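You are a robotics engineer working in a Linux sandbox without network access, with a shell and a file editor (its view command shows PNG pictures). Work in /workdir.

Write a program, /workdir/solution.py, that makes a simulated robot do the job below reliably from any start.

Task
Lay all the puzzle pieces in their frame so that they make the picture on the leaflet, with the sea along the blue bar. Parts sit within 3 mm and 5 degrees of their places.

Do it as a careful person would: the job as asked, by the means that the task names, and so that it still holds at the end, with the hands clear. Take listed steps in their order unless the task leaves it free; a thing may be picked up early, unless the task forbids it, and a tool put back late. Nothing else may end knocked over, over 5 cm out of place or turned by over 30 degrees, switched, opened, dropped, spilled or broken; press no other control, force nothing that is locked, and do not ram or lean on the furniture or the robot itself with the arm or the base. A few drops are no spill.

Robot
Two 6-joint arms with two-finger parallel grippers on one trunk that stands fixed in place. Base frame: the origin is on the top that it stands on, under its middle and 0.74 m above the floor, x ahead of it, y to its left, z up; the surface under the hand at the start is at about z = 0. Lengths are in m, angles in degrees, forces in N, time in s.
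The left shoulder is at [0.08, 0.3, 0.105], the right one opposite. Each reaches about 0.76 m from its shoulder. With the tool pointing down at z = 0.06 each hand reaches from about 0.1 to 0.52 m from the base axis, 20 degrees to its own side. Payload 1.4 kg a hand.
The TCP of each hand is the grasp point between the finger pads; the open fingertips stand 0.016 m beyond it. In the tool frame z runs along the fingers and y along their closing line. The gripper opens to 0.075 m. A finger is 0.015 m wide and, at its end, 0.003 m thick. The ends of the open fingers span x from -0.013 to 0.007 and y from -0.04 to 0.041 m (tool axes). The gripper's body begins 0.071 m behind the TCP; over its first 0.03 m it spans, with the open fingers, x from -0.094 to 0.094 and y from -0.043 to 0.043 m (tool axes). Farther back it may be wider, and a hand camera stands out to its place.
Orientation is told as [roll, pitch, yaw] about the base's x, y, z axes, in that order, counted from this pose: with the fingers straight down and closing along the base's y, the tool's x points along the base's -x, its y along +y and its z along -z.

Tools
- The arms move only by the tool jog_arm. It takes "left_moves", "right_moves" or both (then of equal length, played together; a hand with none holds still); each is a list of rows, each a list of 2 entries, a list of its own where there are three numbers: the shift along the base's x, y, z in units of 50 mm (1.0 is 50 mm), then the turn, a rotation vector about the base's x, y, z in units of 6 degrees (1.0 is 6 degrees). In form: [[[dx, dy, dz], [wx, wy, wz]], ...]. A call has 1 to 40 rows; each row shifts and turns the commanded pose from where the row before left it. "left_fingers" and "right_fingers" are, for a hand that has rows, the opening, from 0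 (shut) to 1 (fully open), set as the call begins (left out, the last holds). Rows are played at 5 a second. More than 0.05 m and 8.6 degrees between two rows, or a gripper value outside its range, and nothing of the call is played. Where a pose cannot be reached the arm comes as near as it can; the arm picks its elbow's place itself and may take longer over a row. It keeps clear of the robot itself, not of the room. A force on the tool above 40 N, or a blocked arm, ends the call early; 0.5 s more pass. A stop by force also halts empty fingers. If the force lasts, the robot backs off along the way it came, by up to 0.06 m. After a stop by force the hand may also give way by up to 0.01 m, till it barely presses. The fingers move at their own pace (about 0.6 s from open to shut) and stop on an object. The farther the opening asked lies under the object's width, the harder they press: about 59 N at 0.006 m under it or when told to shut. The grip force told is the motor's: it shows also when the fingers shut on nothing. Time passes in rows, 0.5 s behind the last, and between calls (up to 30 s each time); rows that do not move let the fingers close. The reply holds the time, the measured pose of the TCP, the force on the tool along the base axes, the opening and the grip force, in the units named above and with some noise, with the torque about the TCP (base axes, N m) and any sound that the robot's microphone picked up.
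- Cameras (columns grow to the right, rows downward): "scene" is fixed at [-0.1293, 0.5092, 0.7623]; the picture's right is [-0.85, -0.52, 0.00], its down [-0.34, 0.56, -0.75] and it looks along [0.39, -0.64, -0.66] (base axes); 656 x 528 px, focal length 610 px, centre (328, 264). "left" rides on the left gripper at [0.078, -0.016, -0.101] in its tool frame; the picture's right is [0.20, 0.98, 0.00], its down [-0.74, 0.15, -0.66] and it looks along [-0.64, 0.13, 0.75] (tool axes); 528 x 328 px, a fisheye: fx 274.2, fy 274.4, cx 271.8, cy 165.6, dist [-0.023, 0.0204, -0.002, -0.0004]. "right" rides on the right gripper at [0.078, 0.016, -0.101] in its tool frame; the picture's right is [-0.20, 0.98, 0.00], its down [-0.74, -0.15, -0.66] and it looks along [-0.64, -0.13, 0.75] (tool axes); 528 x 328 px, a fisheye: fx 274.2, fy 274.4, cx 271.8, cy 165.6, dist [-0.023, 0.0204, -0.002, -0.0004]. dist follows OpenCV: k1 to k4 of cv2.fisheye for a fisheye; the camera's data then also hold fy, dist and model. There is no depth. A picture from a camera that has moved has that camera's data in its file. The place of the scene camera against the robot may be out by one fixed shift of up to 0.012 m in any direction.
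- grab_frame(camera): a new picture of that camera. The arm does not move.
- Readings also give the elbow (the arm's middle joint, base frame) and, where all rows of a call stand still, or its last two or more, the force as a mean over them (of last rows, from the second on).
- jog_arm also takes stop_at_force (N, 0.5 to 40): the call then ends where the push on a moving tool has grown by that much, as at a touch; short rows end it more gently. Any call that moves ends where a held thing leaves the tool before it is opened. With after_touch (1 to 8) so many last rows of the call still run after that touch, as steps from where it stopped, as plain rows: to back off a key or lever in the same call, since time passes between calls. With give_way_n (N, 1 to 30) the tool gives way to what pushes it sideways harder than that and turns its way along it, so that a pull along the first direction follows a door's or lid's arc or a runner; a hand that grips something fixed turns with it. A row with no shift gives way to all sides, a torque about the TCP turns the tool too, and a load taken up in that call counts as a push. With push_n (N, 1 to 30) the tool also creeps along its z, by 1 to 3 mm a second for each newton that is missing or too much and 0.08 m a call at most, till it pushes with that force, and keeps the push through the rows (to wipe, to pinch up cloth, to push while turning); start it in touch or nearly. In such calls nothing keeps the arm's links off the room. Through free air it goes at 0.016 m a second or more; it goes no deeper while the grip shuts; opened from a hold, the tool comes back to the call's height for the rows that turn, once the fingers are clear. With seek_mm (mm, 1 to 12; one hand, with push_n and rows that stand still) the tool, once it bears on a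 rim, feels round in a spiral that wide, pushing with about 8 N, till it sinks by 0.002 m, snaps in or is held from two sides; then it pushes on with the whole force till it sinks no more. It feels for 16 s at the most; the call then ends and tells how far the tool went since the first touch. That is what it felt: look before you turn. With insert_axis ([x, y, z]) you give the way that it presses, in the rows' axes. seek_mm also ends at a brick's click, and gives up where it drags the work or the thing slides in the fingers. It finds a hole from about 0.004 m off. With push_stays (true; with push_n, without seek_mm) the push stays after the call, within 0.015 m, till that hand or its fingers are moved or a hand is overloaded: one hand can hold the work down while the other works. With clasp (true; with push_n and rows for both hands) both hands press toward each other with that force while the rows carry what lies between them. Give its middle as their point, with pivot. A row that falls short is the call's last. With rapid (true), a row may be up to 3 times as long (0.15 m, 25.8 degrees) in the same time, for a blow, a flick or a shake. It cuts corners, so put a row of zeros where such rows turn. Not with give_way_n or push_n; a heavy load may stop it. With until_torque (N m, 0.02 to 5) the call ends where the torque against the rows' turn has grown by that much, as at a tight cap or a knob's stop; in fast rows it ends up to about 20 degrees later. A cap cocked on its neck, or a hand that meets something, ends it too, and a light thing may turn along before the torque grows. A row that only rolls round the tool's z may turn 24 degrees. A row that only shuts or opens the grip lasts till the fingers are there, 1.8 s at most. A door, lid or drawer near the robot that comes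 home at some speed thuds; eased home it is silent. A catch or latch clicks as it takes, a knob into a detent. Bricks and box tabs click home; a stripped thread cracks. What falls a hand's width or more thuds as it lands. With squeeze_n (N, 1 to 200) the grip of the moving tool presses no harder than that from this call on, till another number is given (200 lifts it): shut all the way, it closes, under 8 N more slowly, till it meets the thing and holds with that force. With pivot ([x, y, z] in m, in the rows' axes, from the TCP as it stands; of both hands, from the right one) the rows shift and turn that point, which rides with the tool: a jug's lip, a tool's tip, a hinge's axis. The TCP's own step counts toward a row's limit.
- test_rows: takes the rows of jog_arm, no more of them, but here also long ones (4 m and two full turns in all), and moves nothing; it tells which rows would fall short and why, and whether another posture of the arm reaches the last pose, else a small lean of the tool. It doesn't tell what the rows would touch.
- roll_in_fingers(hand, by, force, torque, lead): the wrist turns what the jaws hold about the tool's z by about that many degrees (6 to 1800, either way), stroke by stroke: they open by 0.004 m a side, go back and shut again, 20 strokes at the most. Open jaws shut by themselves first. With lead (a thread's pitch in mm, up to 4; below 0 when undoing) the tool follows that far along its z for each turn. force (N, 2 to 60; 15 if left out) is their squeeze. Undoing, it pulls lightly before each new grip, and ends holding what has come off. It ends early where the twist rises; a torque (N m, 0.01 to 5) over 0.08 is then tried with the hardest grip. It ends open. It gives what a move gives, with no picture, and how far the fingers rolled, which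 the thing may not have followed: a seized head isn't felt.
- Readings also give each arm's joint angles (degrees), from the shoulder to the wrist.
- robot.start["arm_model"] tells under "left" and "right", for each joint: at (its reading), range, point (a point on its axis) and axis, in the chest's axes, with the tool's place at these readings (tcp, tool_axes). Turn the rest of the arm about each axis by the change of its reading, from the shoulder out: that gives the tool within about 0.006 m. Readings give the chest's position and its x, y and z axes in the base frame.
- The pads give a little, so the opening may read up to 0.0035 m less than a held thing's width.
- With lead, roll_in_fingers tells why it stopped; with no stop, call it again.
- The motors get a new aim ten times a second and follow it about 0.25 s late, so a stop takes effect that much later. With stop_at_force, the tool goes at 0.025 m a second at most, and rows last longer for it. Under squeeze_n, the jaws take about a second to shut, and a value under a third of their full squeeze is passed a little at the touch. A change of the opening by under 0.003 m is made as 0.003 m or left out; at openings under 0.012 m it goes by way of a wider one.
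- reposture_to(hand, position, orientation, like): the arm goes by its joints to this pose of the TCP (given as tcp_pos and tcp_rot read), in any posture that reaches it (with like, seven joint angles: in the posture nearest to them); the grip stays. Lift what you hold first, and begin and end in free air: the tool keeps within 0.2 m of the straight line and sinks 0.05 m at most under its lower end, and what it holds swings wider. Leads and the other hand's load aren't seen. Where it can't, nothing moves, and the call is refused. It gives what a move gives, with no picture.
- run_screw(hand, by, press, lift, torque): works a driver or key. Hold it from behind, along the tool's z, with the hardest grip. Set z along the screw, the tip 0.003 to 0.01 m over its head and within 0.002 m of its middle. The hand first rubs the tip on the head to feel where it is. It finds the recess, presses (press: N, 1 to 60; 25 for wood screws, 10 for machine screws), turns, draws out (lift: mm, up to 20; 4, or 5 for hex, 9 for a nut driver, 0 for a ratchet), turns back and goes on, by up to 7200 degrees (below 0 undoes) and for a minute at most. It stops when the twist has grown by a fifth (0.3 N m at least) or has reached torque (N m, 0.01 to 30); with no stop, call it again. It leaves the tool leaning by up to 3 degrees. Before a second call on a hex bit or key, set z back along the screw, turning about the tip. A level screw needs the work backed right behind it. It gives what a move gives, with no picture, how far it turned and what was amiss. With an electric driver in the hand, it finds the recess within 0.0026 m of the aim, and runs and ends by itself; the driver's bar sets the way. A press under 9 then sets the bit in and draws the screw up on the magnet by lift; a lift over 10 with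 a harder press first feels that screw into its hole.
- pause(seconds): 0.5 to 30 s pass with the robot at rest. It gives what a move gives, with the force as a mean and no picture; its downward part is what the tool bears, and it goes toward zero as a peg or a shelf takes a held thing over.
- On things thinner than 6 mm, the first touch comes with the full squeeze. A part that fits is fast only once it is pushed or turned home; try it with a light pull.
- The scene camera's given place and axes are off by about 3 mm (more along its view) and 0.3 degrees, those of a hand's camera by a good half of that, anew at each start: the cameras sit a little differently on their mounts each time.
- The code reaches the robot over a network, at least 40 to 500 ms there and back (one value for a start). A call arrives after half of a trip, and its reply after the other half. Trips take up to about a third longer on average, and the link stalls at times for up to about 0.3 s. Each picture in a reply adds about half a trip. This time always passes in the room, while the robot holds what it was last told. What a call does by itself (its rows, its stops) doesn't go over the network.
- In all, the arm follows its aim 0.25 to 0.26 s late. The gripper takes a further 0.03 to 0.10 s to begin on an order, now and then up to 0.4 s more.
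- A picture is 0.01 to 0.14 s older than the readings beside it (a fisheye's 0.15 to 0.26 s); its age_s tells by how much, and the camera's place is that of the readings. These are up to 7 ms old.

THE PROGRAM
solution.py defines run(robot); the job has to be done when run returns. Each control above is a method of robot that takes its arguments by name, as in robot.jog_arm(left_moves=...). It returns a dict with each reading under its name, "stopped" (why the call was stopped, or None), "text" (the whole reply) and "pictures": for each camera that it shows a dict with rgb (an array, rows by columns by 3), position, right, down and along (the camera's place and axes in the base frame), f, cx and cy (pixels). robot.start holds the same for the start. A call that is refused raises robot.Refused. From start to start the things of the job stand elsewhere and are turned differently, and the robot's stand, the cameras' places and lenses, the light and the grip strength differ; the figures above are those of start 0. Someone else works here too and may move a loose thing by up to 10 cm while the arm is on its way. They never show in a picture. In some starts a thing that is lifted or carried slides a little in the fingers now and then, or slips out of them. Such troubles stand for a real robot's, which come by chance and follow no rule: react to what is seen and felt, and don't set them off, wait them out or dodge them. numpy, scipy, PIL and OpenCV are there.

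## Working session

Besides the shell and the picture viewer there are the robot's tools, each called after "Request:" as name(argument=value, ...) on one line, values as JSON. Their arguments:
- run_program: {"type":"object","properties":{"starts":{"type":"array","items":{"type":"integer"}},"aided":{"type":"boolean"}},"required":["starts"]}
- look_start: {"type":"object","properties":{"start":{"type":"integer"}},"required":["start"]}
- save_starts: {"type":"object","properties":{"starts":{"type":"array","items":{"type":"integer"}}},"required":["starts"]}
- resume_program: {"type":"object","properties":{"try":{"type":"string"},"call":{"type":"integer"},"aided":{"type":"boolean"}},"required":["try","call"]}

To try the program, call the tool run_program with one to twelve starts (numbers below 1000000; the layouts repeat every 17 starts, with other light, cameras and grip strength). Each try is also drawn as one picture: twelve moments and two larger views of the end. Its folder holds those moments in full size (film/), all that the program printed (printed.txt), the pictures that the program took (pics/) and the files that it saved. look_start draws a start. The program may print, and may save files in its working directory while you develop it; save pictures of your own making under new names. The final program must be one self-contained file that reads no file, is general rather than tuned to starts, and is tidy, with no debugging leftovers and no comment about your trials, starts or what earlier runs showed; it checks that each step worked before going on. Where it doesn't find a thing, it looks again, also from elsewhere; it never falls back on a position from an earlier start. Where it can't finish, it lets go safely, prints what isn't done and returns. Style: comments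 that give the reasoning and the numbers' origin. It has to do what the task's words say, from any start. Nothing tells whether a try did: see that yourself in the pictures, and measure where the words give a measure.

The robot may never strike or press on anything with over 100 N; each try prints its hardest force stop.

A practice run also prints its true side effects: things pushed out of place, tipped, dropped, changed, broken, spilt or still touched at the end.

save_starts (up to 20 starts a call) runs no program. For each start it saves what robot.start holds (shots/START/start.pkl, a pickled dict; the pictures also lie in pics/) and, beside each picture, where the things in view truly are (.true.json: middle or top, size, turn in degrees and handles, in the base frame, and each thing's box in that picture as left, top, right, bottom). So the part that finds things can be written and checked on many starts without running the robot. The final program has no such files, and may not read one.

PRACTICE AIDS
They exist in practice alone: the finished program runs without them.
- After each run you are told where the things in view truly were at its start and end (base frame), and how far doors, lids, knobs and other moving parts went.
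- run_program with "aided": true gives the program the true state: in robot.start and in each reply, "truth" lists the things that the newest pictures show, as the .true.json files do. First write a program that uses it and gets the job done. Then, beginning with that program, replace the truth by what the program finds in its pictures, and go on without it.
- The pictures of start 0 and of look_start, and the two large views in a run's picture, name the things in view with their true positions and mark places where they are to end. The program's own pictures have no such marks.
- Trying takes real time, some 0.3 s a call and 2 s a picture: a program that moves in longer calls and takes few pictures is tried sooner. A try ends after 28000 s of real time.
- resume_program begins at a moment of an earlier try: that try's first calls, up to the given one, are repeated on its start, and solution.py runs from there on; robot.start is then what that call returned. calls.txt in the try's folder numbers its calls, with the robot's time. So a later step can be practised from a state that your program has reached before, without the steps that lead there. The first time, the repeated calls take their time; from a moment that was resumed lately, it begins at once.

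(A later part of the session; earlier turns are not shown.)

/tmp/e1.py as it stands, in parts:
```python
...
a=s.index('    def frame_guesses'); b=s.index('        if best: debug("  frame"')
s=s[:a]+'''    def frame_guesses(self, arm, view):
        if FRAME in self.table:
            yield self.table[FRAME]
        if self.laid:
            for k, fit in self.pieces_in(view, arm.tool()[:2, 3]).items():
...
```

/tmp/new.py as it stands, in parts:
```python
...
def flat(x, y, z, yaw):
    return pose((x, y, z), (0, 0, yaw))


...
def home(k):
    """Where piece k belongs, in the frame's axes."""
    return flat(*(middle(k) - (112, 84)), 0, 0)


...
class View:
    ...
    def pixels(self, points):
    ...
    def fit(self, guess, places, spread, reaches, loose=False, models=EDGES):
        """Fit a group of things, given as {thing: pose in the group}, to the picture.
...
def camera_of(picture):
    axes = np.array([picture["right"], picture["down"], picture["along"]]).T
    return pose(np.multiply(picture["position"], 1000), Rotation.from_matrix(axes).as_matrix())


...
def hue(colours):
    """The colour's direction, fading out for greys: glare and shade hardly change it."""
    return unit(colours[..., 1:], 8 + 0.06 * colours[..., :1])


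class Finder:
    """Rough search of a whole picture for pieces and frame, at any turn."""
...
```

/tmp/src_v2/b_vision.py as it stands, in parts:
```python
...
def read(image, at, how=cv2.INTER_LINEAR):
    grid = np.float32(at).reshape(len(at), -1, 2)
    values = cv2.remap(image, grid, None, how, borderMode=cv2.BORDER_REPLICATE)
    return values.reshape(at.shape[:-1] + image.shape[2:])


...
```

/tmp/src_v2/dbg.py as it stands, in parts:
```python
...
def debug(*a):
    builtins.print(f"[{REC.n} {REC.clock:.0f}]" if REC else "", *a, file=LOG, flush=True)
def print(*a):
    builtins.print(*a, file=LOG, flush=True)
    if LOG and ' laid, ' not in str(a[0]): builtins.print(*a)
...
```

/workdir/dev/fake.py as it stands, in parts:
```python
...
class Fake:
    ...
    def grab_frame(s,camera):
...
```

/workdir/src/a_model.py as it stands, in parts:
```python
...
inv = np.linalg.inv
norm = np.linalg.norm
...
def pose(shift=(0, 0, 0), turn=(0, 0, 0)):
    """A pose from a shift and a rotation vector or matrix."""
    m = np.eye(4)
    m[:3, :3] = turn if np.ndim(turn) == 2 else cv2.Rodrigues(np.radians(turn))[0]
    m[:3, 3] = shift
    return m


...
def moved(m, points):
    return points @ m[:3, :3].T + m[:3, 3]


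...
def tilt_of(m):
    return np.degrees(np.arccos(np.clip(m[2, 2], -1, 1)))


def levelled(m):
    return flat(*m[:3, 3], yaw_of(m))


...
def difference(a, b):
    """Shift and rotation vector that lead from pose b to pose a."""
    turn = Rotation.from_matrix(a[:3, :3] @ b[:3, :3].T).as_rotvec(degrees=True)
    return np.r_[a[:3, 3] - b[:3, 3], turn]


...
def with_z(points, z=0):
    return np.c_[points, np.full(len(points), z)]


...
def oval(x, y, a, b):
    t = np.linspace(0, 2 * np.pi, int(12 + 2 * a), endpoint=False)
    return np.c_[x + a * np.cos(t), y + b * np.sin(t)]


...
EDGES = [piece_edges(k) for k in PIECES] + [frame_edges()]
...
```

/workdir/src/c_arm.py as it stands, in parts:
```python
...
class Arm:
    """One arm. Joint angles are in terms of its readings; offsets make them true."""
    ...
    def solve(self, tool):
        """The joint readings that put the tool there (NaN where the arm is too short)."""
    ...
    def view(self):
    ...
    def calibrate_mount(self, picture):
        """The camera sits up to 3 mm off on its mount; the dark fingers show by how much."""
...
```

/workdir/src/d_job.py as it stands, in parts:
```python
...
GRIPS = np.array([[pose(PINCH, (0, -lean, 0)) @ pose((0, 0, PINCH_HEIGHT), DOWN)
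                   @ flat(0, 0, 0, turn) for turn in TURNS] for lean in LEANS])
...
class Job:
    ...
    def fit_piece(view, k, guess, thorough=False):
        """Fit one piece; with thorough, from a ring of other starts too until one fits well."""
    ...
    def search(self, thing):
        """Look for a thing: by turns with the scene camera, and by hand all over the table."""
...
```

View /tmp/sun2024.png

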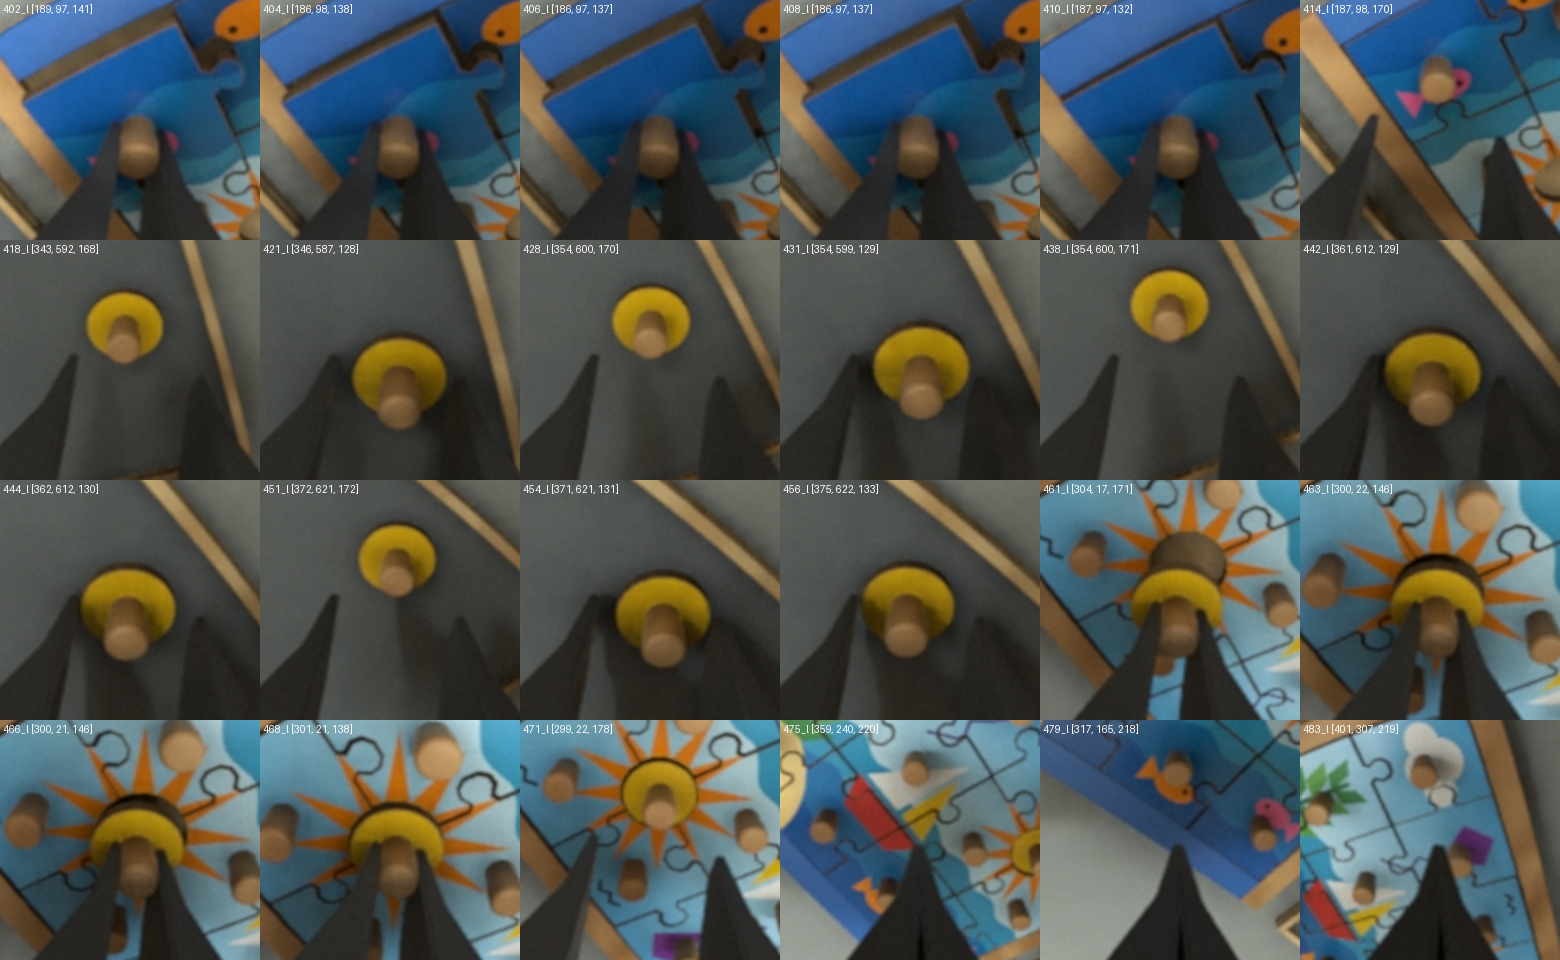

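View /tmp/ends.png

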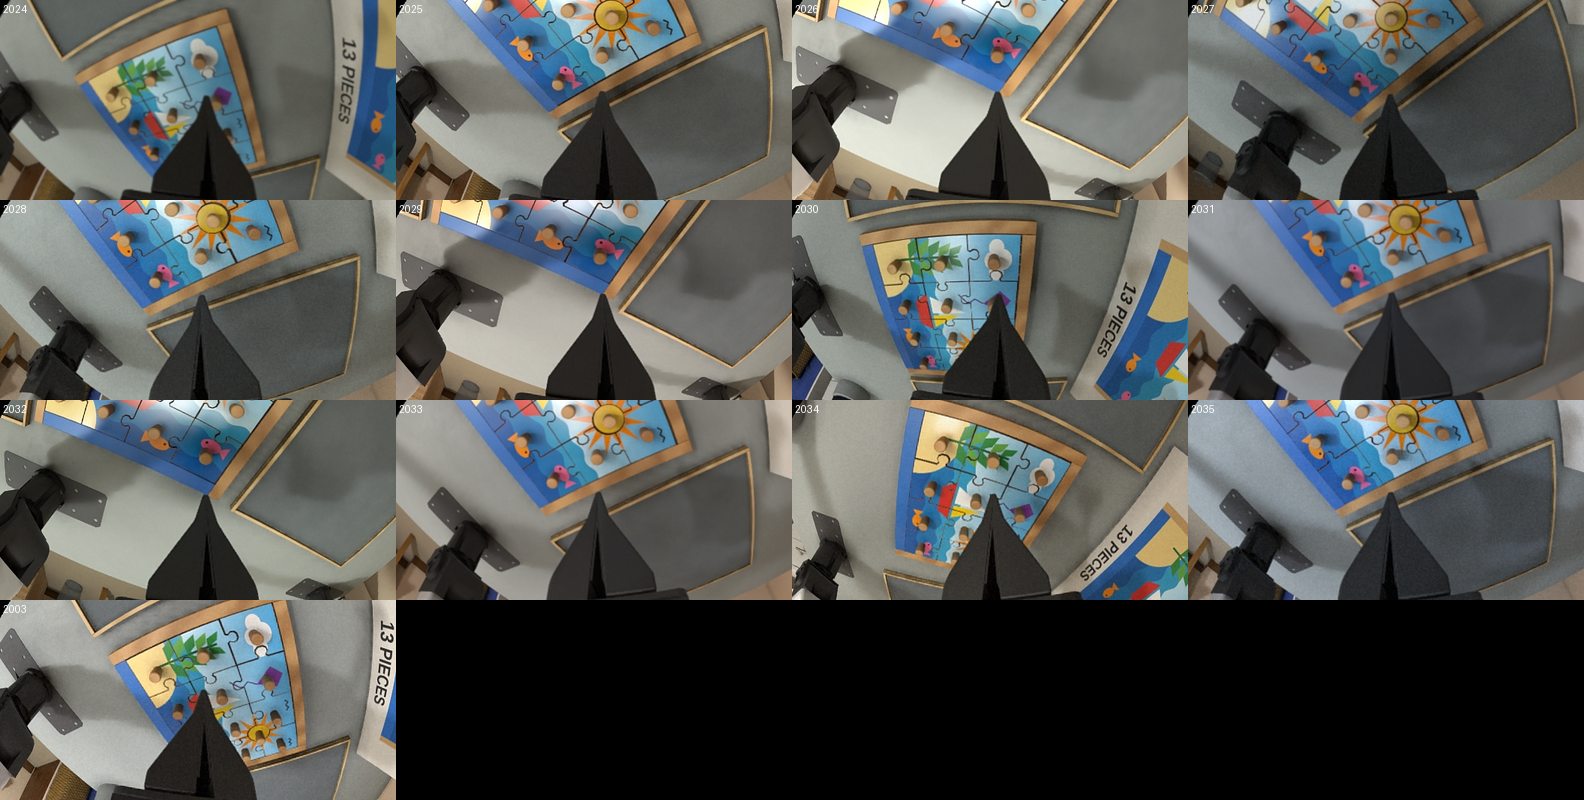

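```bash
cd /workdir && cat > /tmp/sunstat.py <<'E'
import re,glob,sys,numpy as np
np.set_printoptions(precision=1,suppress=True,linewidth=200)
def vec(s): return np.array([float(x) for x in s.split()])
oz=[]
for d in sorted(sum((glob.glob(a) for a in sys.argv[1:]),[])):
    L=open(d+'/debug.txt').read().split('\n')
    for i,l in enumerate(L):
        m=re.search(r'PICK (\d+) (\w+) \[(.*?)\].*lean (\d+)',l)
        if not m: continue
        p=vec(m[3])
        if m[1]!='12':
            if p[0]>200 and p[2]>9: oz.append(p[2])
            continue
        ms=[];g=None
        for l2 in L[i+1:i+22]:
            if 'PICK' in l2: break
            k=re.search(r'knob miss \[(.*?)\]',l2)
            if k: ms.append(vec(k[1]))
            k=re.search(r'grip 12 \[.*?\] \[(.*?)\]',l2)
            if k and g is None: g=vec(k[1])
        print(d[-4:],m[2][0],p,'lean',m[4],*ms,'| grip',g)
print(len(oz),np.percentile(oz,[2,10,50,90,98]))
E
python3 /tmp/sunstat.py 'runs/01[789]_start*' 'runs/022_*' 2>&1 | cut -c1-210; grep -n -i "sun" src/a_model.py src/b_vision.py | cut -c1-170
```

```text
1009 l [323.5 564.7  13.1] lean 0 [ 1.1 -0.9 -0.1] | grip [ 2.1  0.3 21.6]
1014 l [383.2 273.    9.4] lean 0 [ 2.2  1.  -0.8] | grip [ 3.5  0.4 20.3]
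1014 r [192.1   1.1   3.8] lean 0 [-0.5  5.3 -0.9] [0.5 0.1 0.7] | grip [ 1.7 -0.4 21.7]
1023 l [343.2 581.4  11.5] lean 0 [ 2.1 -2.   1. ] | grip [ 3.5  0.4 21.8]
1031 l [388.7 269.4  13.3] lean 0 [1.7 3.9 2.3] [-0.2  0.4 -0.6] | grip [-0.3  0.6 23.2]
1031 r [196.2  10.4   5.6] lean 0 [-0.3  3.5  0.4] | grip [ 1.3 -0.4 20.7]
1048 l [386.7 269.8  13.4] lean 0 [0.6 1.7 0.6] | grip [ 1.3  0.5 22.8]
1048 r [191.7  -4.6   7. ] lean 0 [ 2.1  1.5 -0.7] | grip [ 3.4 -0.3 20.3]
1065 l [384.3 270.4  12.3] lean 0 [3.  2.7 1.4] [0.7 0.7 0.5] | grip [ 1.4  0.6 22.8]
1065 r [187.4 -16.7   6.2] lean 0 [ 2.   2.8 -1.6] [ 0.  -0.7  1. ] | grip [ 1.6 -0.3 21.6]
1082 l [382.9 270.3  12.2] lean 0 [ 1.6  0.3 -0.5] | grip [ 2.5  0.3 21.4]
1082 r [192.5 -12.    5.3] lean 0 [ 0.1  0.8 -1. ] | grip [ 1.5 -0.5 20. ]
1099 l [383.3 272.4  13.2] lean 0 [4.7 2.8 5.2] [0.2 0.  0.3] | grip [ 1.   0.6 22.8]
1099 r [178.8 -15.    6.7] lean 0 [1.8 2.3 0.7] | grip [ 3.1 -0.5 21.8]
2000 l [386.5 269.8  12.8] lean 0 [1.2 4.5 3.1] [-0.5  0.8  0.1] | grip [ 0.6  0.5 21.7]
2000 r [186.9   1.    6.5] lean 0 [ 2.2  2.9 -0.1] | grip [ 3.8 -0.5 20. ]
2001 r [345.  152.3  12.5] lean 14 [2.6 1.  0.4] | grip [ 0.6 -0.6 22. ]
2002 l [465.  601.1  11.1] lean 14 [2.7 1.8 0. ] | grip [ 1.3  0.4 20.6]
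2003 l [444.2 418.3   9.9] lean 0 [ 2.  -0.7  0.2] | grip [ 3.3  0.5 21.4]
2004 l [436.8 126.3  12.7] lean 0 [-1.3 -1.6 -1.8] [-0.5 -0.6 -1.5] [-0.1  0.2 -1.5] [-0.2  0.2 -0.8] | grip [-0.7  0.2 23.8]
2004 r [250.2 -21.6  12.5] lean 0 [-0.8 -0.6  0. ] | grip [ 0.4 -0.3 21.2]
2005 l [353.9 168.8  13.1] lean 0 [ 1.7 -1.8 -0.2] | grip [ 1.8  0.5 23.3]
2005 r [252.6 -19.8  11.7] lean 0 [ 0.8 -0.1 -0.2] | grip [ 2.3 -0.3 20.7]
2006 r [314.1 145.7  14.4] lean 14 [ 1.3  1.2 -2.9] [ 1.2  1.3 -2.4] [-0.1 -1.3 -2.4] [-0.6  0.8 -5.2] [-0.1 -1.2  0.1] | grip [-1.3 -0.3 20.6]
2007 l [407.1 564.9  12.1] lean 0 [-0.1  3.6 -4.4] [-0.7 -1.8  1.6] | grip [ 0.7  0.5 22.6]
2008 l [348.6 643.9  12.3] lean 0 [ 0.3  2.  -0.7] | grip [ 1.4  0.2 20.7]
2008 l [367.6 198.4   9.5] lean 0 [ 1.4 -0.  -0.1] | grip [ 3.5  0.2 20. ]
2009 l [343.9 582.1  11.2] lean 0 [-1.1  1.4 -1.3] | grip [ 0.8  0.3 18.8]
2010 r [354.4 125.6  11.5] lean 14 [ 2.  -0.2 -2.8] [-0.  -0.4 -0.5] | grip [-1.8 -0.2 20.6]
2011 r [414.5  81.9  15.5] lean 14 [ 0.8  1.8 -5.4] [-1.2 -1.6 -0.7] | grip [-6.5 -0.9 27.6]
2001 r [367.7 155.1  13.5] lean 26 [ 3.8  2.6 -4.7] [-0.5  1.  -1.4] [-1.8 -0.8  2. ] | grip [-6.2 -0.2 22.3]
2003 l [442.7 418.2   9.9] lean 0 [-0.7  0.5 -0.9] | grip [ 0.9  0.3 19.6]
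2011 r [413.9  82.2  15.3] lean 14 [ 0.6  1.2 -0.7] | grip [ 0.3 -0.2 20.7]
2018 l [436.3 194.5  11.5] lean 0 [1.9 0.  0.2] | grip [ 1.9  0.4 24.1]
2018 r [253.8 -19.2  11.6] lean 0 [ 1.2  3.1 -1.7] [-2.7 -0.8 -1.2] | grip [-1.7 -0.5 20.4]
2018 r [ 349.7 -259.5   13.7] lean 0 [ 3.3  1.1 -3.6] [-5.3 -1.1 10.8] [-0.2 -1.  -1.9] [ 2.3  1.1 -1.6] [-0.9  0.4 -0.1] | grip [ 0.9 -0.2 20.5]
260 [ 9.6 11.1 13.2 16.6 18.9]
src/a_model.py:85:# row by row from there, 12 is the round sun. A piece's pose is that of its top
src/a_model.py:90:SUN, SUN_MIDDLE, SUN_RADIUS = 12, (168, 112), 16
src/a_model.py:132:        ((250, 145, 30), [ray @ euler("z", a)[:2, :2] + SUN_MIDDLE for a in range(0, 360, 30)]),
src/a_model.py:133:        ((245, 205, 40), [oval(*SUN_MIDDLE, SUN_RADIUS, SUN_RADIUS)]),
src/a_model.py:187:    return np.array(SUN_MIDDLE if k == SUN else ((k % 4 + 0.5) * PITCH, (k // 4 + 0.5) * PITCH))
src/a_model.py:197:    if k == SUN:
src/a_model.py:198:        return oval(0, 0, SUN_RADIUS - GAP / 2, SUN_RADIUS - GAP / 2)
src/a_model.py:203:        if np.allclose(corner + middle(k), SUN_MIDDLE):
src/a_model.py:204:            cut += [corner + SUN_RADIUS * (along * np.sin(a) - out * np.cos(a))
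src/b_vision.py:164:        self.kinds = [(k, turn) for k in range(SUN) for turn in self.TURNS] + [(SUN, 0)]
```

```bash
cd /workdir && grep -n "KNOB\|^THICK\|^GAP\|FRAME_TOP" src/a_model.py | head; awk '/^class View/,/^class Finder/' src/b_vision.py
```

```text
89:KNOB_RADIUS, KNOB_HEIGHT = 6.5, 18
92:FRAME, FRAME_TOP = 13, 14
277:KNOB = np.concatenate([with_z(oval(0, 0, KNOB_RADIUS + 2, KNOB_RADIUS + 2)[::3], z)
278:                       for z in (0, KNOB_HEIGHT)])
class View:
    """A picture, its camera's pose, and a mask of what the hand hides in it."""

    def __init__(self, picture, camera):
        self.lens, self.camera = picture, camera
        self.image = cv2.GaussianBlur(np.float32(picture["rgb"]), (0, 0), 0.5) @ OPPONENT
        self.hidden = np.ones(self.image.shape[:2], np.uint8)
        self.hidden[3:-3, 3:-3] = 0

    def pixels(self, points):
        lens = self.lens
        local = (points - self.camera[:3, 3]) @ self.camera[:3, :3]
        if lens.get("model") == "fisheye":
            r = np.hypot(local[..., 0], local[..., 1]) + 1e-9
            angle = np.minimum(np.arctan2(r, local[..., 2]), 1.6)
            scale = angle * np.polyval([*lens["dist"][::-1], 1], angle ** 2) / r
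        else:
            scale = 1 / np.maximum(local[..., 2], 1)
        focal = (lens["f"], lens.get("fy", lens["f"]))
        return local[..., :2] * scale[..., None] * focal + (lens["cx"], lens["cy"])

    def cover(self, mask, points, margin=1):
        """Mark the convex hull of the points in the mask."""
        hull = cv2.convexHull(np.int32(np.round(self.pixels(points))))
        cv2.fillConvexPoly(mask, hull, 1)
        cv2.polylines(mask, [hull], True, 1, 2 * margin)

    def plan(self, grid, z):
        """The picture laid on the plane at height z, and where that shows nothing."""
        at = self.pixels(np.dstack([grid, np.full(grid.shape[:2], z)]))
        return read(self.image, at), read(self.hidden, at, cv2.INTER_NEAREST) > 0

    def find_edges(self, model, reach):
        """Search across each edge, up to reach pixels either way, for its colour step.

        Gives the pixels found, the edges' normals there and a quality from 0 to 1.
        """
        at = self.pixels(model.points)
        along = unit(self.pixels(model.points + 0.1 * model.ways) - at)
        right = along[:, ::-1] * (-1, 1)
        offsets = np.arange(-reach - 1, reach + 1.1, 0.5)
        line = at[:, None] + right[:, None] * offsets[:, None]
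        profile = sum(read(self.image, line + i * along[:, None], cv2.INTER_CUBIC)
                      for i in (-1, 0, 1)) / 3
        steps, offsets = profile[:, :-4] - profile[:, 4:], offsets[2:-2]
        size = norm(steps, axis=2)
        # Behind a wall that faces away lies ground of any brightness: go by hue there.
        away = np.cross(model.ways, self.camera[:3, 3] - model.points)[:, 2] > 0
        weights = np.where((model.walls & away)[:, None], (0.3, 1, 1), 1)
        alike = (unit(steps * weights[:, None])
                 * unit(model.steps @ OPPONENT * weights)[:, None]).sum(2)
        quality = (alike * size / (size + 15) * np.exp(-0.5 * (offsets / reach) ** 2))[:, 1:-1]
        quality *= (size[:, 1:-1] >= size[:, :-2]) & (size[:, 1:-1] > size[:, 2:])
        rows, best = np.arange(len(at)), quality.argmax(1)
        a, b, c = (size[rows, best + i] for i in range(3))
        offset = offsets[best + 1] + 0.25 * np.clip((a - c) / (a - 2 * b + c - 1e-6), -1, 1)
        return at + right * offset[:, None], right, quality[rows, best]

    def fit(self, guess, places, spread, reaches, loose=False, models=EDGES):
        """Fit a group of things, given as {thing: pose in the group}, to the picture.

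        spread is how far the guess may be out (3 shifts, 3 turns); reaches are the
        search widths, coarse to fine. With loose, each piece may sit off its place by
        its play. A last unknown takes up the blur that makes bright rims look larger.
        """
        things = list(places)
        play = [(1, 1, 1.2) if loose and k != FRAME else (1e-3,) * 3 for k in things]
        prior = np.diag(np.r_[spread, np.ravel(play), 0.1] ** -2.0)
        x = np.zeros(len(prior))
        owner = np.concatenate([np.full(len(models[k].points), i) for i, k in enumerate(things)])
        member = np.eye(len(things))[owner]

        def arrange():
            group = guess @ pose(x[:3], x[3:6])
            own = {k: pose((dx, dy, 0)) @ places[k] @ flat(0, 0, 0, turn)
                   for k, (dx, dy, turn) in zip(things, x[6:-1].reshape(-1, 3))}
            return group, own, joined(
                models[k]._replace(points=moved(group @ m, models[k].points),
                                   ways=models[k].ways @ (group @ m)[:3, :3].T)
                for k, m in own.items())

        group, own, model = arrange()
        for reach in reaches:
            hidden = self.hidden.copy()
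            for k in things:
                if k in PIECES:
                    self.cover(hidden, moved(group @ own[k], KNOB))
            target, normal, quality = self.find_edges(model, reach)
            seen = read(hidden, self.pixels(model.points), cv2.INTER_NEAREST) == 0
            quality *= seen & (quality > 0.25) & (read(hidden, target, cv2.INTER_NEAREST) == 0)
            noise = max(reach / 4, 0.4)

            def misses(points):
                return ((self.pixels(points) - target) * normal).sum(1) + x[-1] * model.walls

            for _ in range(3):
                miss = misses(model.points)
                slope = np.stack([misses(model.points + 0.1 * axis) - miss
                                  for axis in group[:3, :3].T], 1) / 0.1
                local = moved(inv(group), model.points)
                lever = local - np.array([own[k][:3, 3] for k in things])[owner]
                single = np.c_[slope[:, :2], np.radians(np.cross(lever, slope)[:, 2])]
                jacobian = np.c_[slope, np.radians(np.cross(local, slope)),
                                 (member[:, :, None] * single[:, None]).reshape(len(miss), -1),
                                 model.walls]
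                # Neighbouring points share pixels, so each counts as a third.
                weighted = jacobian.T * quality / (1 + (miss / noise) ** 2) ** 2 / noise ** 2 / 3
                covariance = inv(weighted @ jacobian + prior)
                x -= covariance @ (weighted @ miss + prior @ x)
                group, own, model = arrange()
        found = (quality > 0) & (abs(misses(model.points)) < 0.8)
        axes = np.kron(np.eye(2), group[:3, :3])
        return Fit(group, axes @ covariance[:6, :6] @ axes.T, own,
                   dict(zip(things, seen @ member / member.sum(0))),
                   dict(zip(things, found @ member / np.maximum(seen @ member, 1))),
                   found.sum() / max(seen.sum(), 1))


def read(image, at, how=cv2.INTER_LINEAR):
    grid = np.float32(at).reshape(len(at), -1, 2)
    values = cv2.remap(image, grid, None, how, borderMode=cv2.BORDER_REPLICATE)
    return values.reshape(at.shape[:-1] + image.shape[2:])


def camera_of(picture):
    axes = np.array([picture["right"], picture["down"], picture["along"]]).T
    return pose(np.multiply(picture["position"], 1000), Rotation.from_matrix(axes).as_matrix())


def table_grid(cell, centre=(0, 0), radius=np.inf):
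    """Grid points around centre, on the part of the table that the arms reach."""
    low = np.maximum(np.subtract(centre, radius), (-120, -860))
    high = np.minimum(np.add(centre, radius), (640, 860))
    return np.dstack(np.meshgrid(*(np.arange(a, b, cell) for a, b in zip(low, high))))


def hue(colours):
    """The colour's direction, fading out for greys: glare and shade hardly change it."""
    return unit(colours[..., 1:], 8 + 0.06 * colours[..., :1])


class Finder:
```

```bash
cd /workdir && python3 - <<'E'
import os
d='runs/023_start2024'
p=sorted(f for f in os.listdir(d+'/pics') if f.endswith('png') and not f.startswith('000'))
calls=[l.split() for l in open(d+'/calls.txt')]
g=[c for c in calls if c[3]=='grab_frame']
print([(a[:3],b[0]) for a,b in zip(p,g) if 414<=int(a[:3])<=461])
E
cat > /tmp/probe.py <<'E'
def run(robot):
    print(robot.start["text"][:260])
    r = robot.grab_frame(camera="left")
    print([t for t in r.get("truth", []) if "sun" in t["name"]])
E
```

```text
[('414', '366'), ('418', '370'), ('421', '373'), ('428', '380'), ('431', '383'), ('438', '390'), ('442', '393'), ('444', '395'), ('451', '402'), ('454', '405'), ('456', '407'), ('461', '412')]
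```

```bash
cd /workdir && cat > solution.py <<'E'
def run(robot):
    def show(r):
        print([r["left_" + k] for k in ("tcp_pos", "ft_force", "gripper_width")],
              [t["centre"] for t in r.get("truth", []) if "sun" in t["name"]])
    show(robot.start)
    show(robot.grab_frame(camera="left"))
E
```

```text
(no output)
```

Request:
resume_program(try="023_start2024", call=384, aided=true)

```text
start 2024: the program crashed; ended at 773 s after 1 calls; force stops 0; side effects: pz sun is still touched; picture: runs/024_start2024/film.png
truly, at the start (base frame, m): puzzle frame middle [0.316, 0.15, 0.007], turned -90.0 degrees; puzzle piece middle [0.123, 0.464, 0.012], turned 94.0 degrees; puzzle piece middle [0.457, -0.117, 0.018], turned 78.0 degrees; puzzle piece middle [0.274, 0.499, 0.018], turned 165.0 degrees; puzzle piece middle [0.382, -0.201, 0.018], turned -170.0 degrees; puzzle piece middle [0.371, -0.053, 0.018], turned -4.0 degrees; puzzle piece middle [0.273, -0.062, 0.018], turned 1.0 degrees; puzzle piece middle [0.473, 0.451, 0.018], turned -156.0 degrees; puzzle piece middle [0.365, 0.349, 0.018], turned -4.0 degrees; puzzle piece middle [0.366, 0.446, 0.018], turned -6.0 degrees; puzzle piece middle [0.293, -0.244, 0.018], turned 1.0 degrees; puzzle piece middle [0.125, -0.134, 0.012], turned -140.0 degrees; puzzle piece middle [0.262, 0.349, 0.018], turned 0.0 degrees; round sun piece middle [0.425, 0.554, 0.018], turned 35.0 degrees; second puzzle tray middle [0.363, -0.15, 0.006], turned -91.0 degrees; first puzzle tray middle [0.366, 0.446, 0.006], turned -90.0 degrees
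truly, at the end (base frame, m): puzzle frame middle [0.316, 0.15, 0.007], turned -90.0 degrees; puzzle piece middle [0.268, 0.235, 0.02], turned -90.0 degrees; puzzle piece middle [0.261, 0.186, 0.02], turned -90.0 degrees; puzzle piece middle [0.267, 0.129, 0.02], turned -90.0 degrees; puzzle piece middle [0.261, 0.072, 0.02], turned -90.0 degrees; puzzle piece middle [0.323, 0.228, 0.02], turned -90.0 degrees; puzzle piece middle [0.312, 0.173, 0.02], turned -90.0 degrees; puzzle piece middle [0.324, 0.117, 0.02], turned -90.0 degrees; puzzle piece middle [0.312, 0.067, 0.02], turned -90.0 degrees; puzzle piece middle [0.374, 0.234, 0.02], turned -90.0 degrees; puzzle piece middle [0.368, 0.185, 0.02], turned -90.0 degrees; puzzle piece middle [0.373, 0.129, 0.02], turned -90.0 degrees; puzzle piece middle [0.367, 0.073, 0.02], turned -90.0 degrees; round sun piece middle [0.423, 0.556, 0.018], turned 21.0 degrees; first puzzle tray middle [0.366, 0.446, 0.006], turned -90.0 degrees; box of coloured card middle [-0.005, -0.68, 0.029], turned -180.0 degrees
[[0.4257, 0.5603, 0.0305], [1.3, 1.2, 0.2], 0.0293] [[0.423, 0.556, 0.018]]
Traceback (most recent call last):
  File "solution.py", line 6, in run
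    show(robot.grab_frame(camera="left"))
    ~~~~^^^^^^^^^^^^^^^^^^^^^^^^^^^^^^^^^
  File "solution.py", line 3, in show
    print([r["left_" + k] for k in ("tcp_pos", "ft_force", "gripper_width")],
           ~^^^^^^^^^^^^^
KeyError: 'left_tcp_pos'
```

```bash
cd /workdir && cp /tmp/final_v3.py solution.py && md5sum solution.py && python3 - <<'E'
import glob
from PIL import Image
fs=['runs/023_start2024/pics/431_left.png',glob.glob('runs/024_start2024/pics/*left.png')[0],'runs/023_start2024/pics/456_left.png']
m=Image.new('RGB',(1500,500))
for i,f in enumerate(fs): m.paste(Image.open(f).convert('RGB').crop((215,80,340,205)).resize((500,500),Image.LANCZOS),(500*i,0))
m.save('/tmp/s.png')
E
```

```text
3af483118078af1c886b831e28ddd301  solution.py
```

View /tmp/s.png

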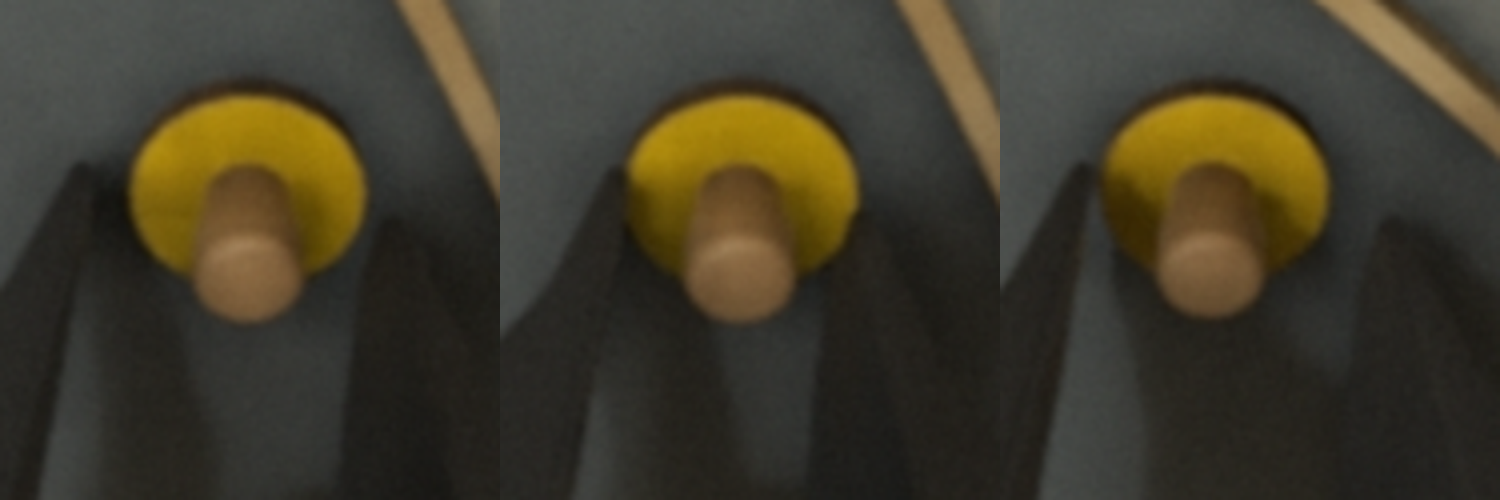

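```bash
cd /workdir && sed -n 236,280p src/a_model.py; cat > /tmp/sunfit.py <<'E'
import sys,json,pickle,glob,numpy as np,cv2
sys.path.insert(0,'/workdir')
import solution as S
from PIL import Image
np.set_printoptions(precision=1,suppress=True,linewidth=200)
start=pickle.load(open('runs/022_start2001/log.pkl','rb'))[2]
class R: pass
def load(f):
    p=json.load(open(f[:-3]+'json')); p['rgb']=np.array(Image.open(f).convert('RGB')); return p
tiles=[]
def views(d):
    arms={}
    for n in ('left','right'):
        r=R(); r.start=start; a=S.Arm(r,n,np.zeros(6)); a.nominal=a.mount; a.calibrate_mount(load(f'{d}/pics/000_{n}.png')); a.width=38; arms[n]=a
    for f in sorted(glob.glob(d+'/pics/*t.png'))[-32:]:
        a=arms['left' if 'left' in f else 'right']; p=load(f)
        tool=S.camera_of(p)@S.inv(a.nominal)
        a.joints=a.solve(tool); a.robot.grab_frame=lambda camera:{'pictures':{camera:p}}
        yield f,a,a.view()
if __name__=='__main__':
  for d in sys.argv[1:]:
    for f,a,v in views(d):
        if a.tool()[2,3]>50: continue
        g=S.levelled(a.tool()@S.GRIPS[0,0]); fit=S.Job.fit_piece(v,12,g,True)
        px=v.pixels(S.moved(fit.pose,S.with_z(S.oval(0,0,22,22))))
        ring=S.norm(S.hue(S.read(v.image,px)),axis=1).mean()
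        if fit.score<.6 or ring>.45: continue
        held=S.inv(a.tool())@fit.pose
        print(f[-28:],a.tool()[:3,3],'sun',fit.pose[:3,3],'miss',S.moved(held,np.array((0,0,12)))-S.PINCH,round(fit.score,2),'tilt',round(S.tilt_of(fit.pose),1),'mount',S.difference(a.mount,a.nominal)[:3])
        im=cv2.resize(v.lens['rgb'][70:200,205:345],None,fx=2.8,fy=2.8,interpolation=cv2.INTER_CUBIC)
        for q in v.pixels(S.moved(fit.pose,S.EDGES[12].points)): cv2.circle(im,tuple(int(round(c)) for c in (q-(205,70)+.5)*2.8-.5),1,(255,0,0),-1)
        cv2.putText(im,f[-22:-6],(3,14),0,.45,(255,255,255)); tiles.append(im)
  tiles=tiles[:12]; tiles+=[tiles[0]*0]*(-len(tiles)%4)
  Image.fromarray(np.vstack([np.hstack(tiles[i:i+4]) for i in range(0,len(tiles),4)])).save('/tmp/s.png')
E
python3 /tmp/sunfit.py runs/023_start2024 runs/023_start2028 runs/020_start2014 runs/020_start2023
```

```text
# Edge points with their direction, the colour on their left less that on their
# right, and whether a side wall drops away on their right.
Edges = namedtuple("Edges", "points ways steps walls")


def edges(points, ways, steps, wall=False, z=0):
    return Edges(with_z(points, z), with_z(ways), np.zeros((len(points), 3)) + steps,
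                 np.full(len(points), wall))


def joined(parts):
    return Edges(*map(np.concatenate, zip(*parts)))


def piece_edges(k):
    points, ways = sampled(OUTLINES[k])
    inside = print_colour(points + ways[:, ::-1] * (-1, 1) + middle(k))
    rim = edges(points, ways, inside - SIDE_BROWN, wall=True)
    points, ways = map(np.concatenate, zip(*(sampled(shape) for _, shape in DRAWING)))
    left = ways[:, ::-1] * (-0.5, 0.5)
    steps = print_colour(points + left) - print_colour(points - left)
    keep = (norm(steps, axis=1) > 25) & (depth_in(OUTLINES[k], points - middle(k)) > 2)
    return joined([rim, edges(points[keep] - middle(k), ways[keep], steps[keep])])


def frame_edges():
    parts = []
    for line in (box(*FRAME_OUTER), box(*FRAME_INNER)[::-1]):
        points, ways = sampled(line, 2)
        blue = depth_in(box(*BLUE_BAR), points) > -0.1
        parts.append(edges(points, ways, np.where(blue[:, None], BAR_BLUE, WOOD) - 40, wall=True))
    for end in np.roll(box(*BLUE_BAR), 1, 0).reshape(2, 2, 2):
        parts.append(edges(*sampled(end, closed=False), np.subtract(BAR_BLUE, WOOD)))
    return joined(parts)


OUTLINES = [outline(k) for k in PIECES]
EDGES = [piece_edges(k) for k in PIECES] + [frame_edges()]
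# The knob with a margin, for masking what it hides.
KNOB = np.concatenate([with_z(oval(0, 0, KNOB_RADIUS + 2, KNOB_RADIUS + 2)[::3], z)
                       for z in (0, KNOB_HEIGHT)])


_start2024/pics/421_left.png [424.  561.4  30.2] sun [427.9 564.    9.1] miss [-3.2  3.8  0.3] 0.96 tilt 0.3 mount [1.9 0.2 0.5]
_start2024/pics/431_left.png [425.6 560.5  30.5] sun [426.6 564.9   9.4] miss [0.9 3.5 0.3] 0.96 tilt 0.2 mount [1.9 0.2 0.5]
_start2024/pics/442_left.png [425.  561.9  29.4] sun [425.8 563.4   9.9] miss [-0.9  1.  -1.4] 0.94 tilt 0.8 mount [1.9 0.2 0.5]
_start2024/pics/444_left.png [425.5 561.8  31. ] sun [424.5 562.8  10.7] miss [-0.1 -0.7 -0.7] 0.96 tilt 0.7 mount [1.9 0.2 0.5]
_start2024/pics/454_left.png [424.9 561.1  31.4] sun [429.9 563.   10.2] miss [-2.3  4.8  0.5] 1.0 tilt 0.7 mount [1.9 0.2 0.5]
_start2024/pics/456_left.png [429.8 562.5  33.6] sun [429.  563.4  11.5] miss [-0.3 -0.9  1. ] 0.89 tilt 0.5 mount [1.9 0.2 0.5]
start2028/pics/420_right.png [420.3  87.7  33.9] sun [418.5  91.9  16.4] miss [ 1.7 -0.5 -2.6] 1.0 tilt 0.6 mount [0.7 1.1 2.3]
start2028/pics/422_right.png [416.5  87.9  35.7] sun [417.4  91.6  16.2] miss [-0.2  1.8 -1. ] 0.93 tilt 0.2 mount [0.7 1.1 2.3]
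start2028/pics/424_right.png [415.8  89.   35.6] sun [417.   91.4  16.2] miss [-1.4  1.6 -1.4] 1.0 tilt 0.3 mount [0.7 1.1 2.3]
start2028/pics/426_right.png [417.4  88.1  35.3] sun [418.2  90.1  16.5] miss [-1.5  1.1 -2. ] 1.0 tilt 0.6 mount [0.7 1.1 2.3]
start2028/pics/429_right.png [419.7  86.7  35.2] sun [418.1  90.3  16.6] miss [ 0.9 -0.4 -1.6] 1.0 tilt 0.6 mount [0.7 1.1 2.3]
start2028/pics/439_right.png [420.7  84.9  37.9] sun [417.8  91.   16.8] miss [ 0.8 -1.1  2. ] 0.93 tilt 0.2 mount [0.7 1.1 2.3]
start2028/pics/441_right.png [417.6  85.7  36.4] sun [417.2  91.4  16.4] miss [-0.   1.1  0.7] 1.0 tilt 0.3 mount [0.7 1.1 2.3]
start2014/pics/384_right.png [318.9 190.8  28.6] sun [317.4 198.3  13.9] miss [ 3.6  3.  -3.4] 1.0 tilt 0.1 mount [1.8 1.6 1.5]
start2014/pics/388_right.png [318.  190.5  28.2] sun [316.4 198.4  14.3] miss [ 4.3  3.2 -4. ] 1.0 tilt 0.1 mount [1.8 1.6 1.5]
start2014/pics/390_right.png [319.4 195.   37.8] sun [315.4 198.8  14.3] miss [-1.9 -1.3  3.6] 1.0 tilt 0.3 mount [1.8 1.6 1.5]
start2014/pics/392_right.png [320.5 197.4  37.2] sun [316.9 198.1  14.4] miss [-4.  -2.8  1.8] 1.0 tilt 0.2 mount [1.8 1.6 1.5]
_start2014/pics/405_left.png [322.4 201.4  30.5] sun [319.6 199.3   8.6] miss [ 1.9 -0.2  0.8] 0.97 tilt 0.7 mount [-0.9  1.7  0.5]
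start2014/pics/424_right.png [247.7 -26.2  32.8] sun [247.7 -26.1  11.1] miss [-1.7  0.3  0.7] 1.0 tilt 0.3 mount [1.8 1.6 1.5]
start2023/pics/481_right.png [317.3 134.   31.2] sun [321.3 137.5  12.3] miss [-3.3 -3.4 -1.1] 0.89 tilt 0.4 mount [ 3.1  2.  -0. ]
start2023/pics/483_right.png [318.5 135.6  33.6] sun [321.4 138.8  13.8] miss [-2.4 -2.3 -0.4] 0.9 tilt 0.3 mount [ 3.1  2.  -0. ]
start2023/pics/485_right.png [320.  136.6  37.7] sun [321.3 137.   11.8] miss [ 2.3 -0.8  4.4] 0.97 tilt 0.7 mount [ 3.1  2.  -0. ]
start2023/pics/488_right.png [320.9 135.1  32.2] sun [321.2 137.8  11.6] miss [-1.4  0.2  0.1] 0.83 tilt 0.5 mount [ 3.1  2.  -0. ]
start2023/pics/490_right.png [319.1 134.8  32. ] sun [320.3 137.6  12.1] miss [-1.8 -0.6 -0.5] 0.94 tilt 0.7 mount [ 3.1  2.  -0. ]
start2023/pics/500_right.png [320.9 135.2  36.3] sun [321.3 137.6  11.1] miss [0.4 0.8 4.3] 0.83 tilt 0.5 mount [ 3.1  2.  -0. ]
start2023/pics/502_right.png [320.  137.4  35.2] sun [319.9 136.6  12.9] miss [2.5 0.2 0.5] 0.97 tilt 0.8 mount [ 3.1  2.  -0. ]
```

View /tmp/s.png

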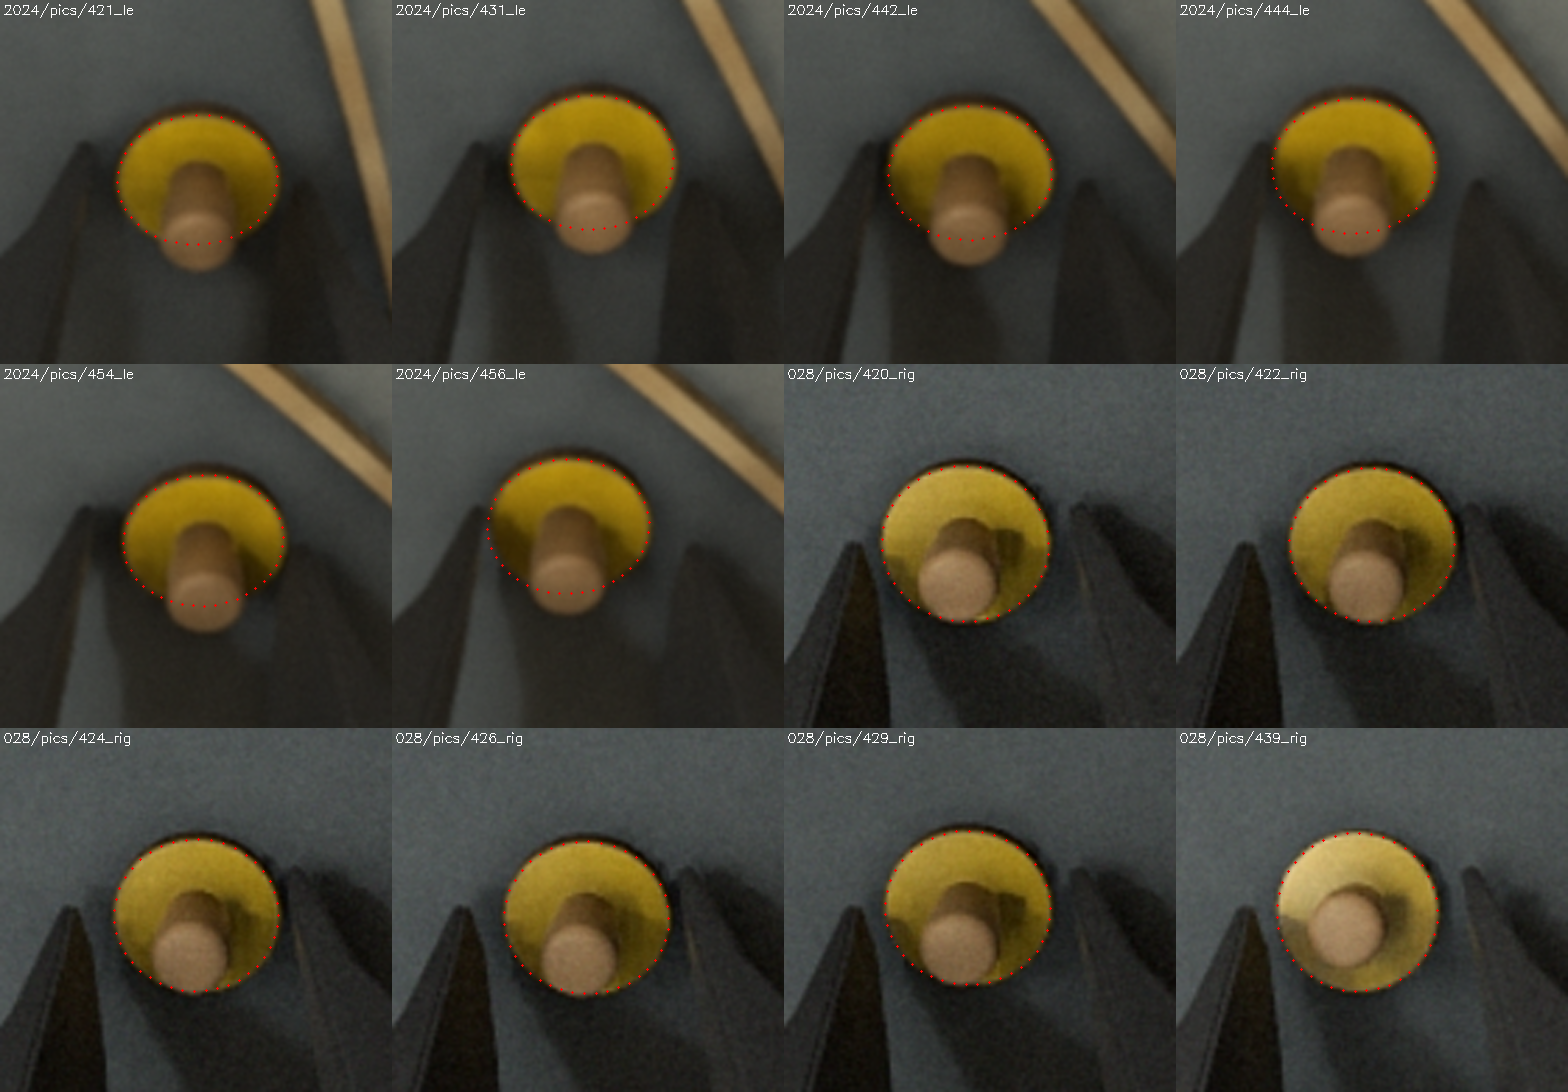

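```bash
cd /workdir && md5sum solution.py /tmp/final_v3.py && cat src/a_model.py src/b_vision.py src/c_arm.py src/d_job.py | grep -v '#D$' | md5sum && awk '/    def pick/,/    def deliver/' src/d_job.py; ls runs | tail -3
```

```text
3af483118078af1c886b831e28ddd301  solution.py
3af483118078af1c886b831e28ddd301  /tmp/final_v3.py
3af483118078af1c886b831e28ddd301  -
    def pick(self, arm, k, grip):
        debug("PICK", k, arm.name, self.table[k][:3, 3], "q", arm.solve(self.table[k] @ inv(grip)), "lean", round(180 - tilt_of(grip))) #D
        place = self.table[k]
        arm.go(*arm.way(arm.tool(arm.aim), place @ APPROACH @ inv(grip)),
               place @ inv(grip), opening=OPEN, exact=True)
        for attempt in range(5):
            view, tool = arm.view(), arm.tool()
            fit = self.fit_piece(view, k, self.table[k], thorough=True)
            if fit.score < 0.55:
                raise Trouble("it is not under the hand")
            held = inv(tool) @ fit.pose
            miss = moved(held, np.array((0, 0, PINCH_HEIGHT))) - PINCH
            self.table.update(arm, view, {k: fit})
            debug("  knob miss", miss, round(fit.score, 2)) #D
            # The pads' ends are 12 mm wide; along the closing line the fingers centre the knob.
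            near = (abs(miss) < np.multiply((2.7, 4, 2.2), 1 + 0.1 * attempt)).all()
            # They straddle the sun's small disc, and if low they would squeeze it away.
            if near and (k != SUN or miss[2] > -1.3):
                break
            arm.go(arm.tool() @ (pose(miss) if k == SUN else held @ inv(grip)), exact=True)
        else:
            raise Trouble("the fingers do not get to its knob")
        arm.set_opening(0)
        if not self.knob_in(arm):
            raise Trouble("the fingers did not shut on its knob")
        arm.held, arm.grip = k, pose((0, -miss[1], 0)) @ held
        self.origin, self.hitches = self.table[k], 0
        self.lose(k)

    @staticmethod
    def knob_in(arm):
        return -4.5 < arm.width - 2 * KNOB_RADIUS < 3       # the pads give by up to 3.5

    def deliver(self, arm):
023_start2034
023_start2035
024_start2024
```

```bash
cd /workdir && python3 - <<'E'
import re,glob,numpy as np
np.set_printoptions(precision=1,suppress=True,linewidth=200)
sun,oth=[],[]
for d in sorted(glob.glob('runs/01[3-9]_start*')+glob.glob('runs/022*')):
    try: L=open(d+'/debug.txt').read().split('\n')
    except Exception: continue
    for i,l in enumerate(L[:-1]):
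        m=re.search(r'laid\? (\d+) \[.*?\] \[(.*?)\]',l)
        if m and ' laid, ' in L[i+1]:
            (sun if m[1]=='12' else oth).append(float(m[2].split()[3]))
for n,z in (('sun',sun),('others',oth)): print(n,len(z),np.percentile(z,[0,5,25,50,75,95,100]))
E
cat > /tmp/sun2.py <<'E'
import sys; sys.path.insert(0,'/tmp')
from sunfit import *
F=S.Finder()
for d in sys.argv[1:]:
    for f,a,v in list(views(d))[-6:]:
        if not 60<a.tool()[2,3]<90: continue
        places={S.FRAME:np.eye(4),**{k:S.home(k) for k in S.PIECES}}
        best=None
        for dx in (0,6,-6):
          for dy in (0,6,-6):
            g=S.flat(a.tool()[0,3]+dx,a.tool()[1,3]+dy,14,-90)@S.inv(S.home(12))
            r=v.fit(g,places,(8,8,6,2,2,4),(14,8,4,2,2))
            if best is None or r.score>best.score: best=r
        zs={k:(S.inv(best.pose)@ft.pose)[2,3] for k in S.PIECES for ft in [S.Job.fit_piece(v,k,best.pose@S.home(k))] if ft.seen[k]>.6}
        print(f[-24:],round(best.score,2),{k:round(float(z),1) for k,z in zs.items()},'mount',S.difference(a.mount,a.nominal))
E
python3 /tmp/sun2.py runs/023_start2024 runs/023_start2025 runs/023_start2028 runs/023_start2031
```

```text
sun 48 [-4.7 -4.3 -3.7 -3.2 -2.9 -1.9 -1.8]
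others 583 [-3.  -1.4 -0.6 -0.2  0.2  0.8  2.2]
```

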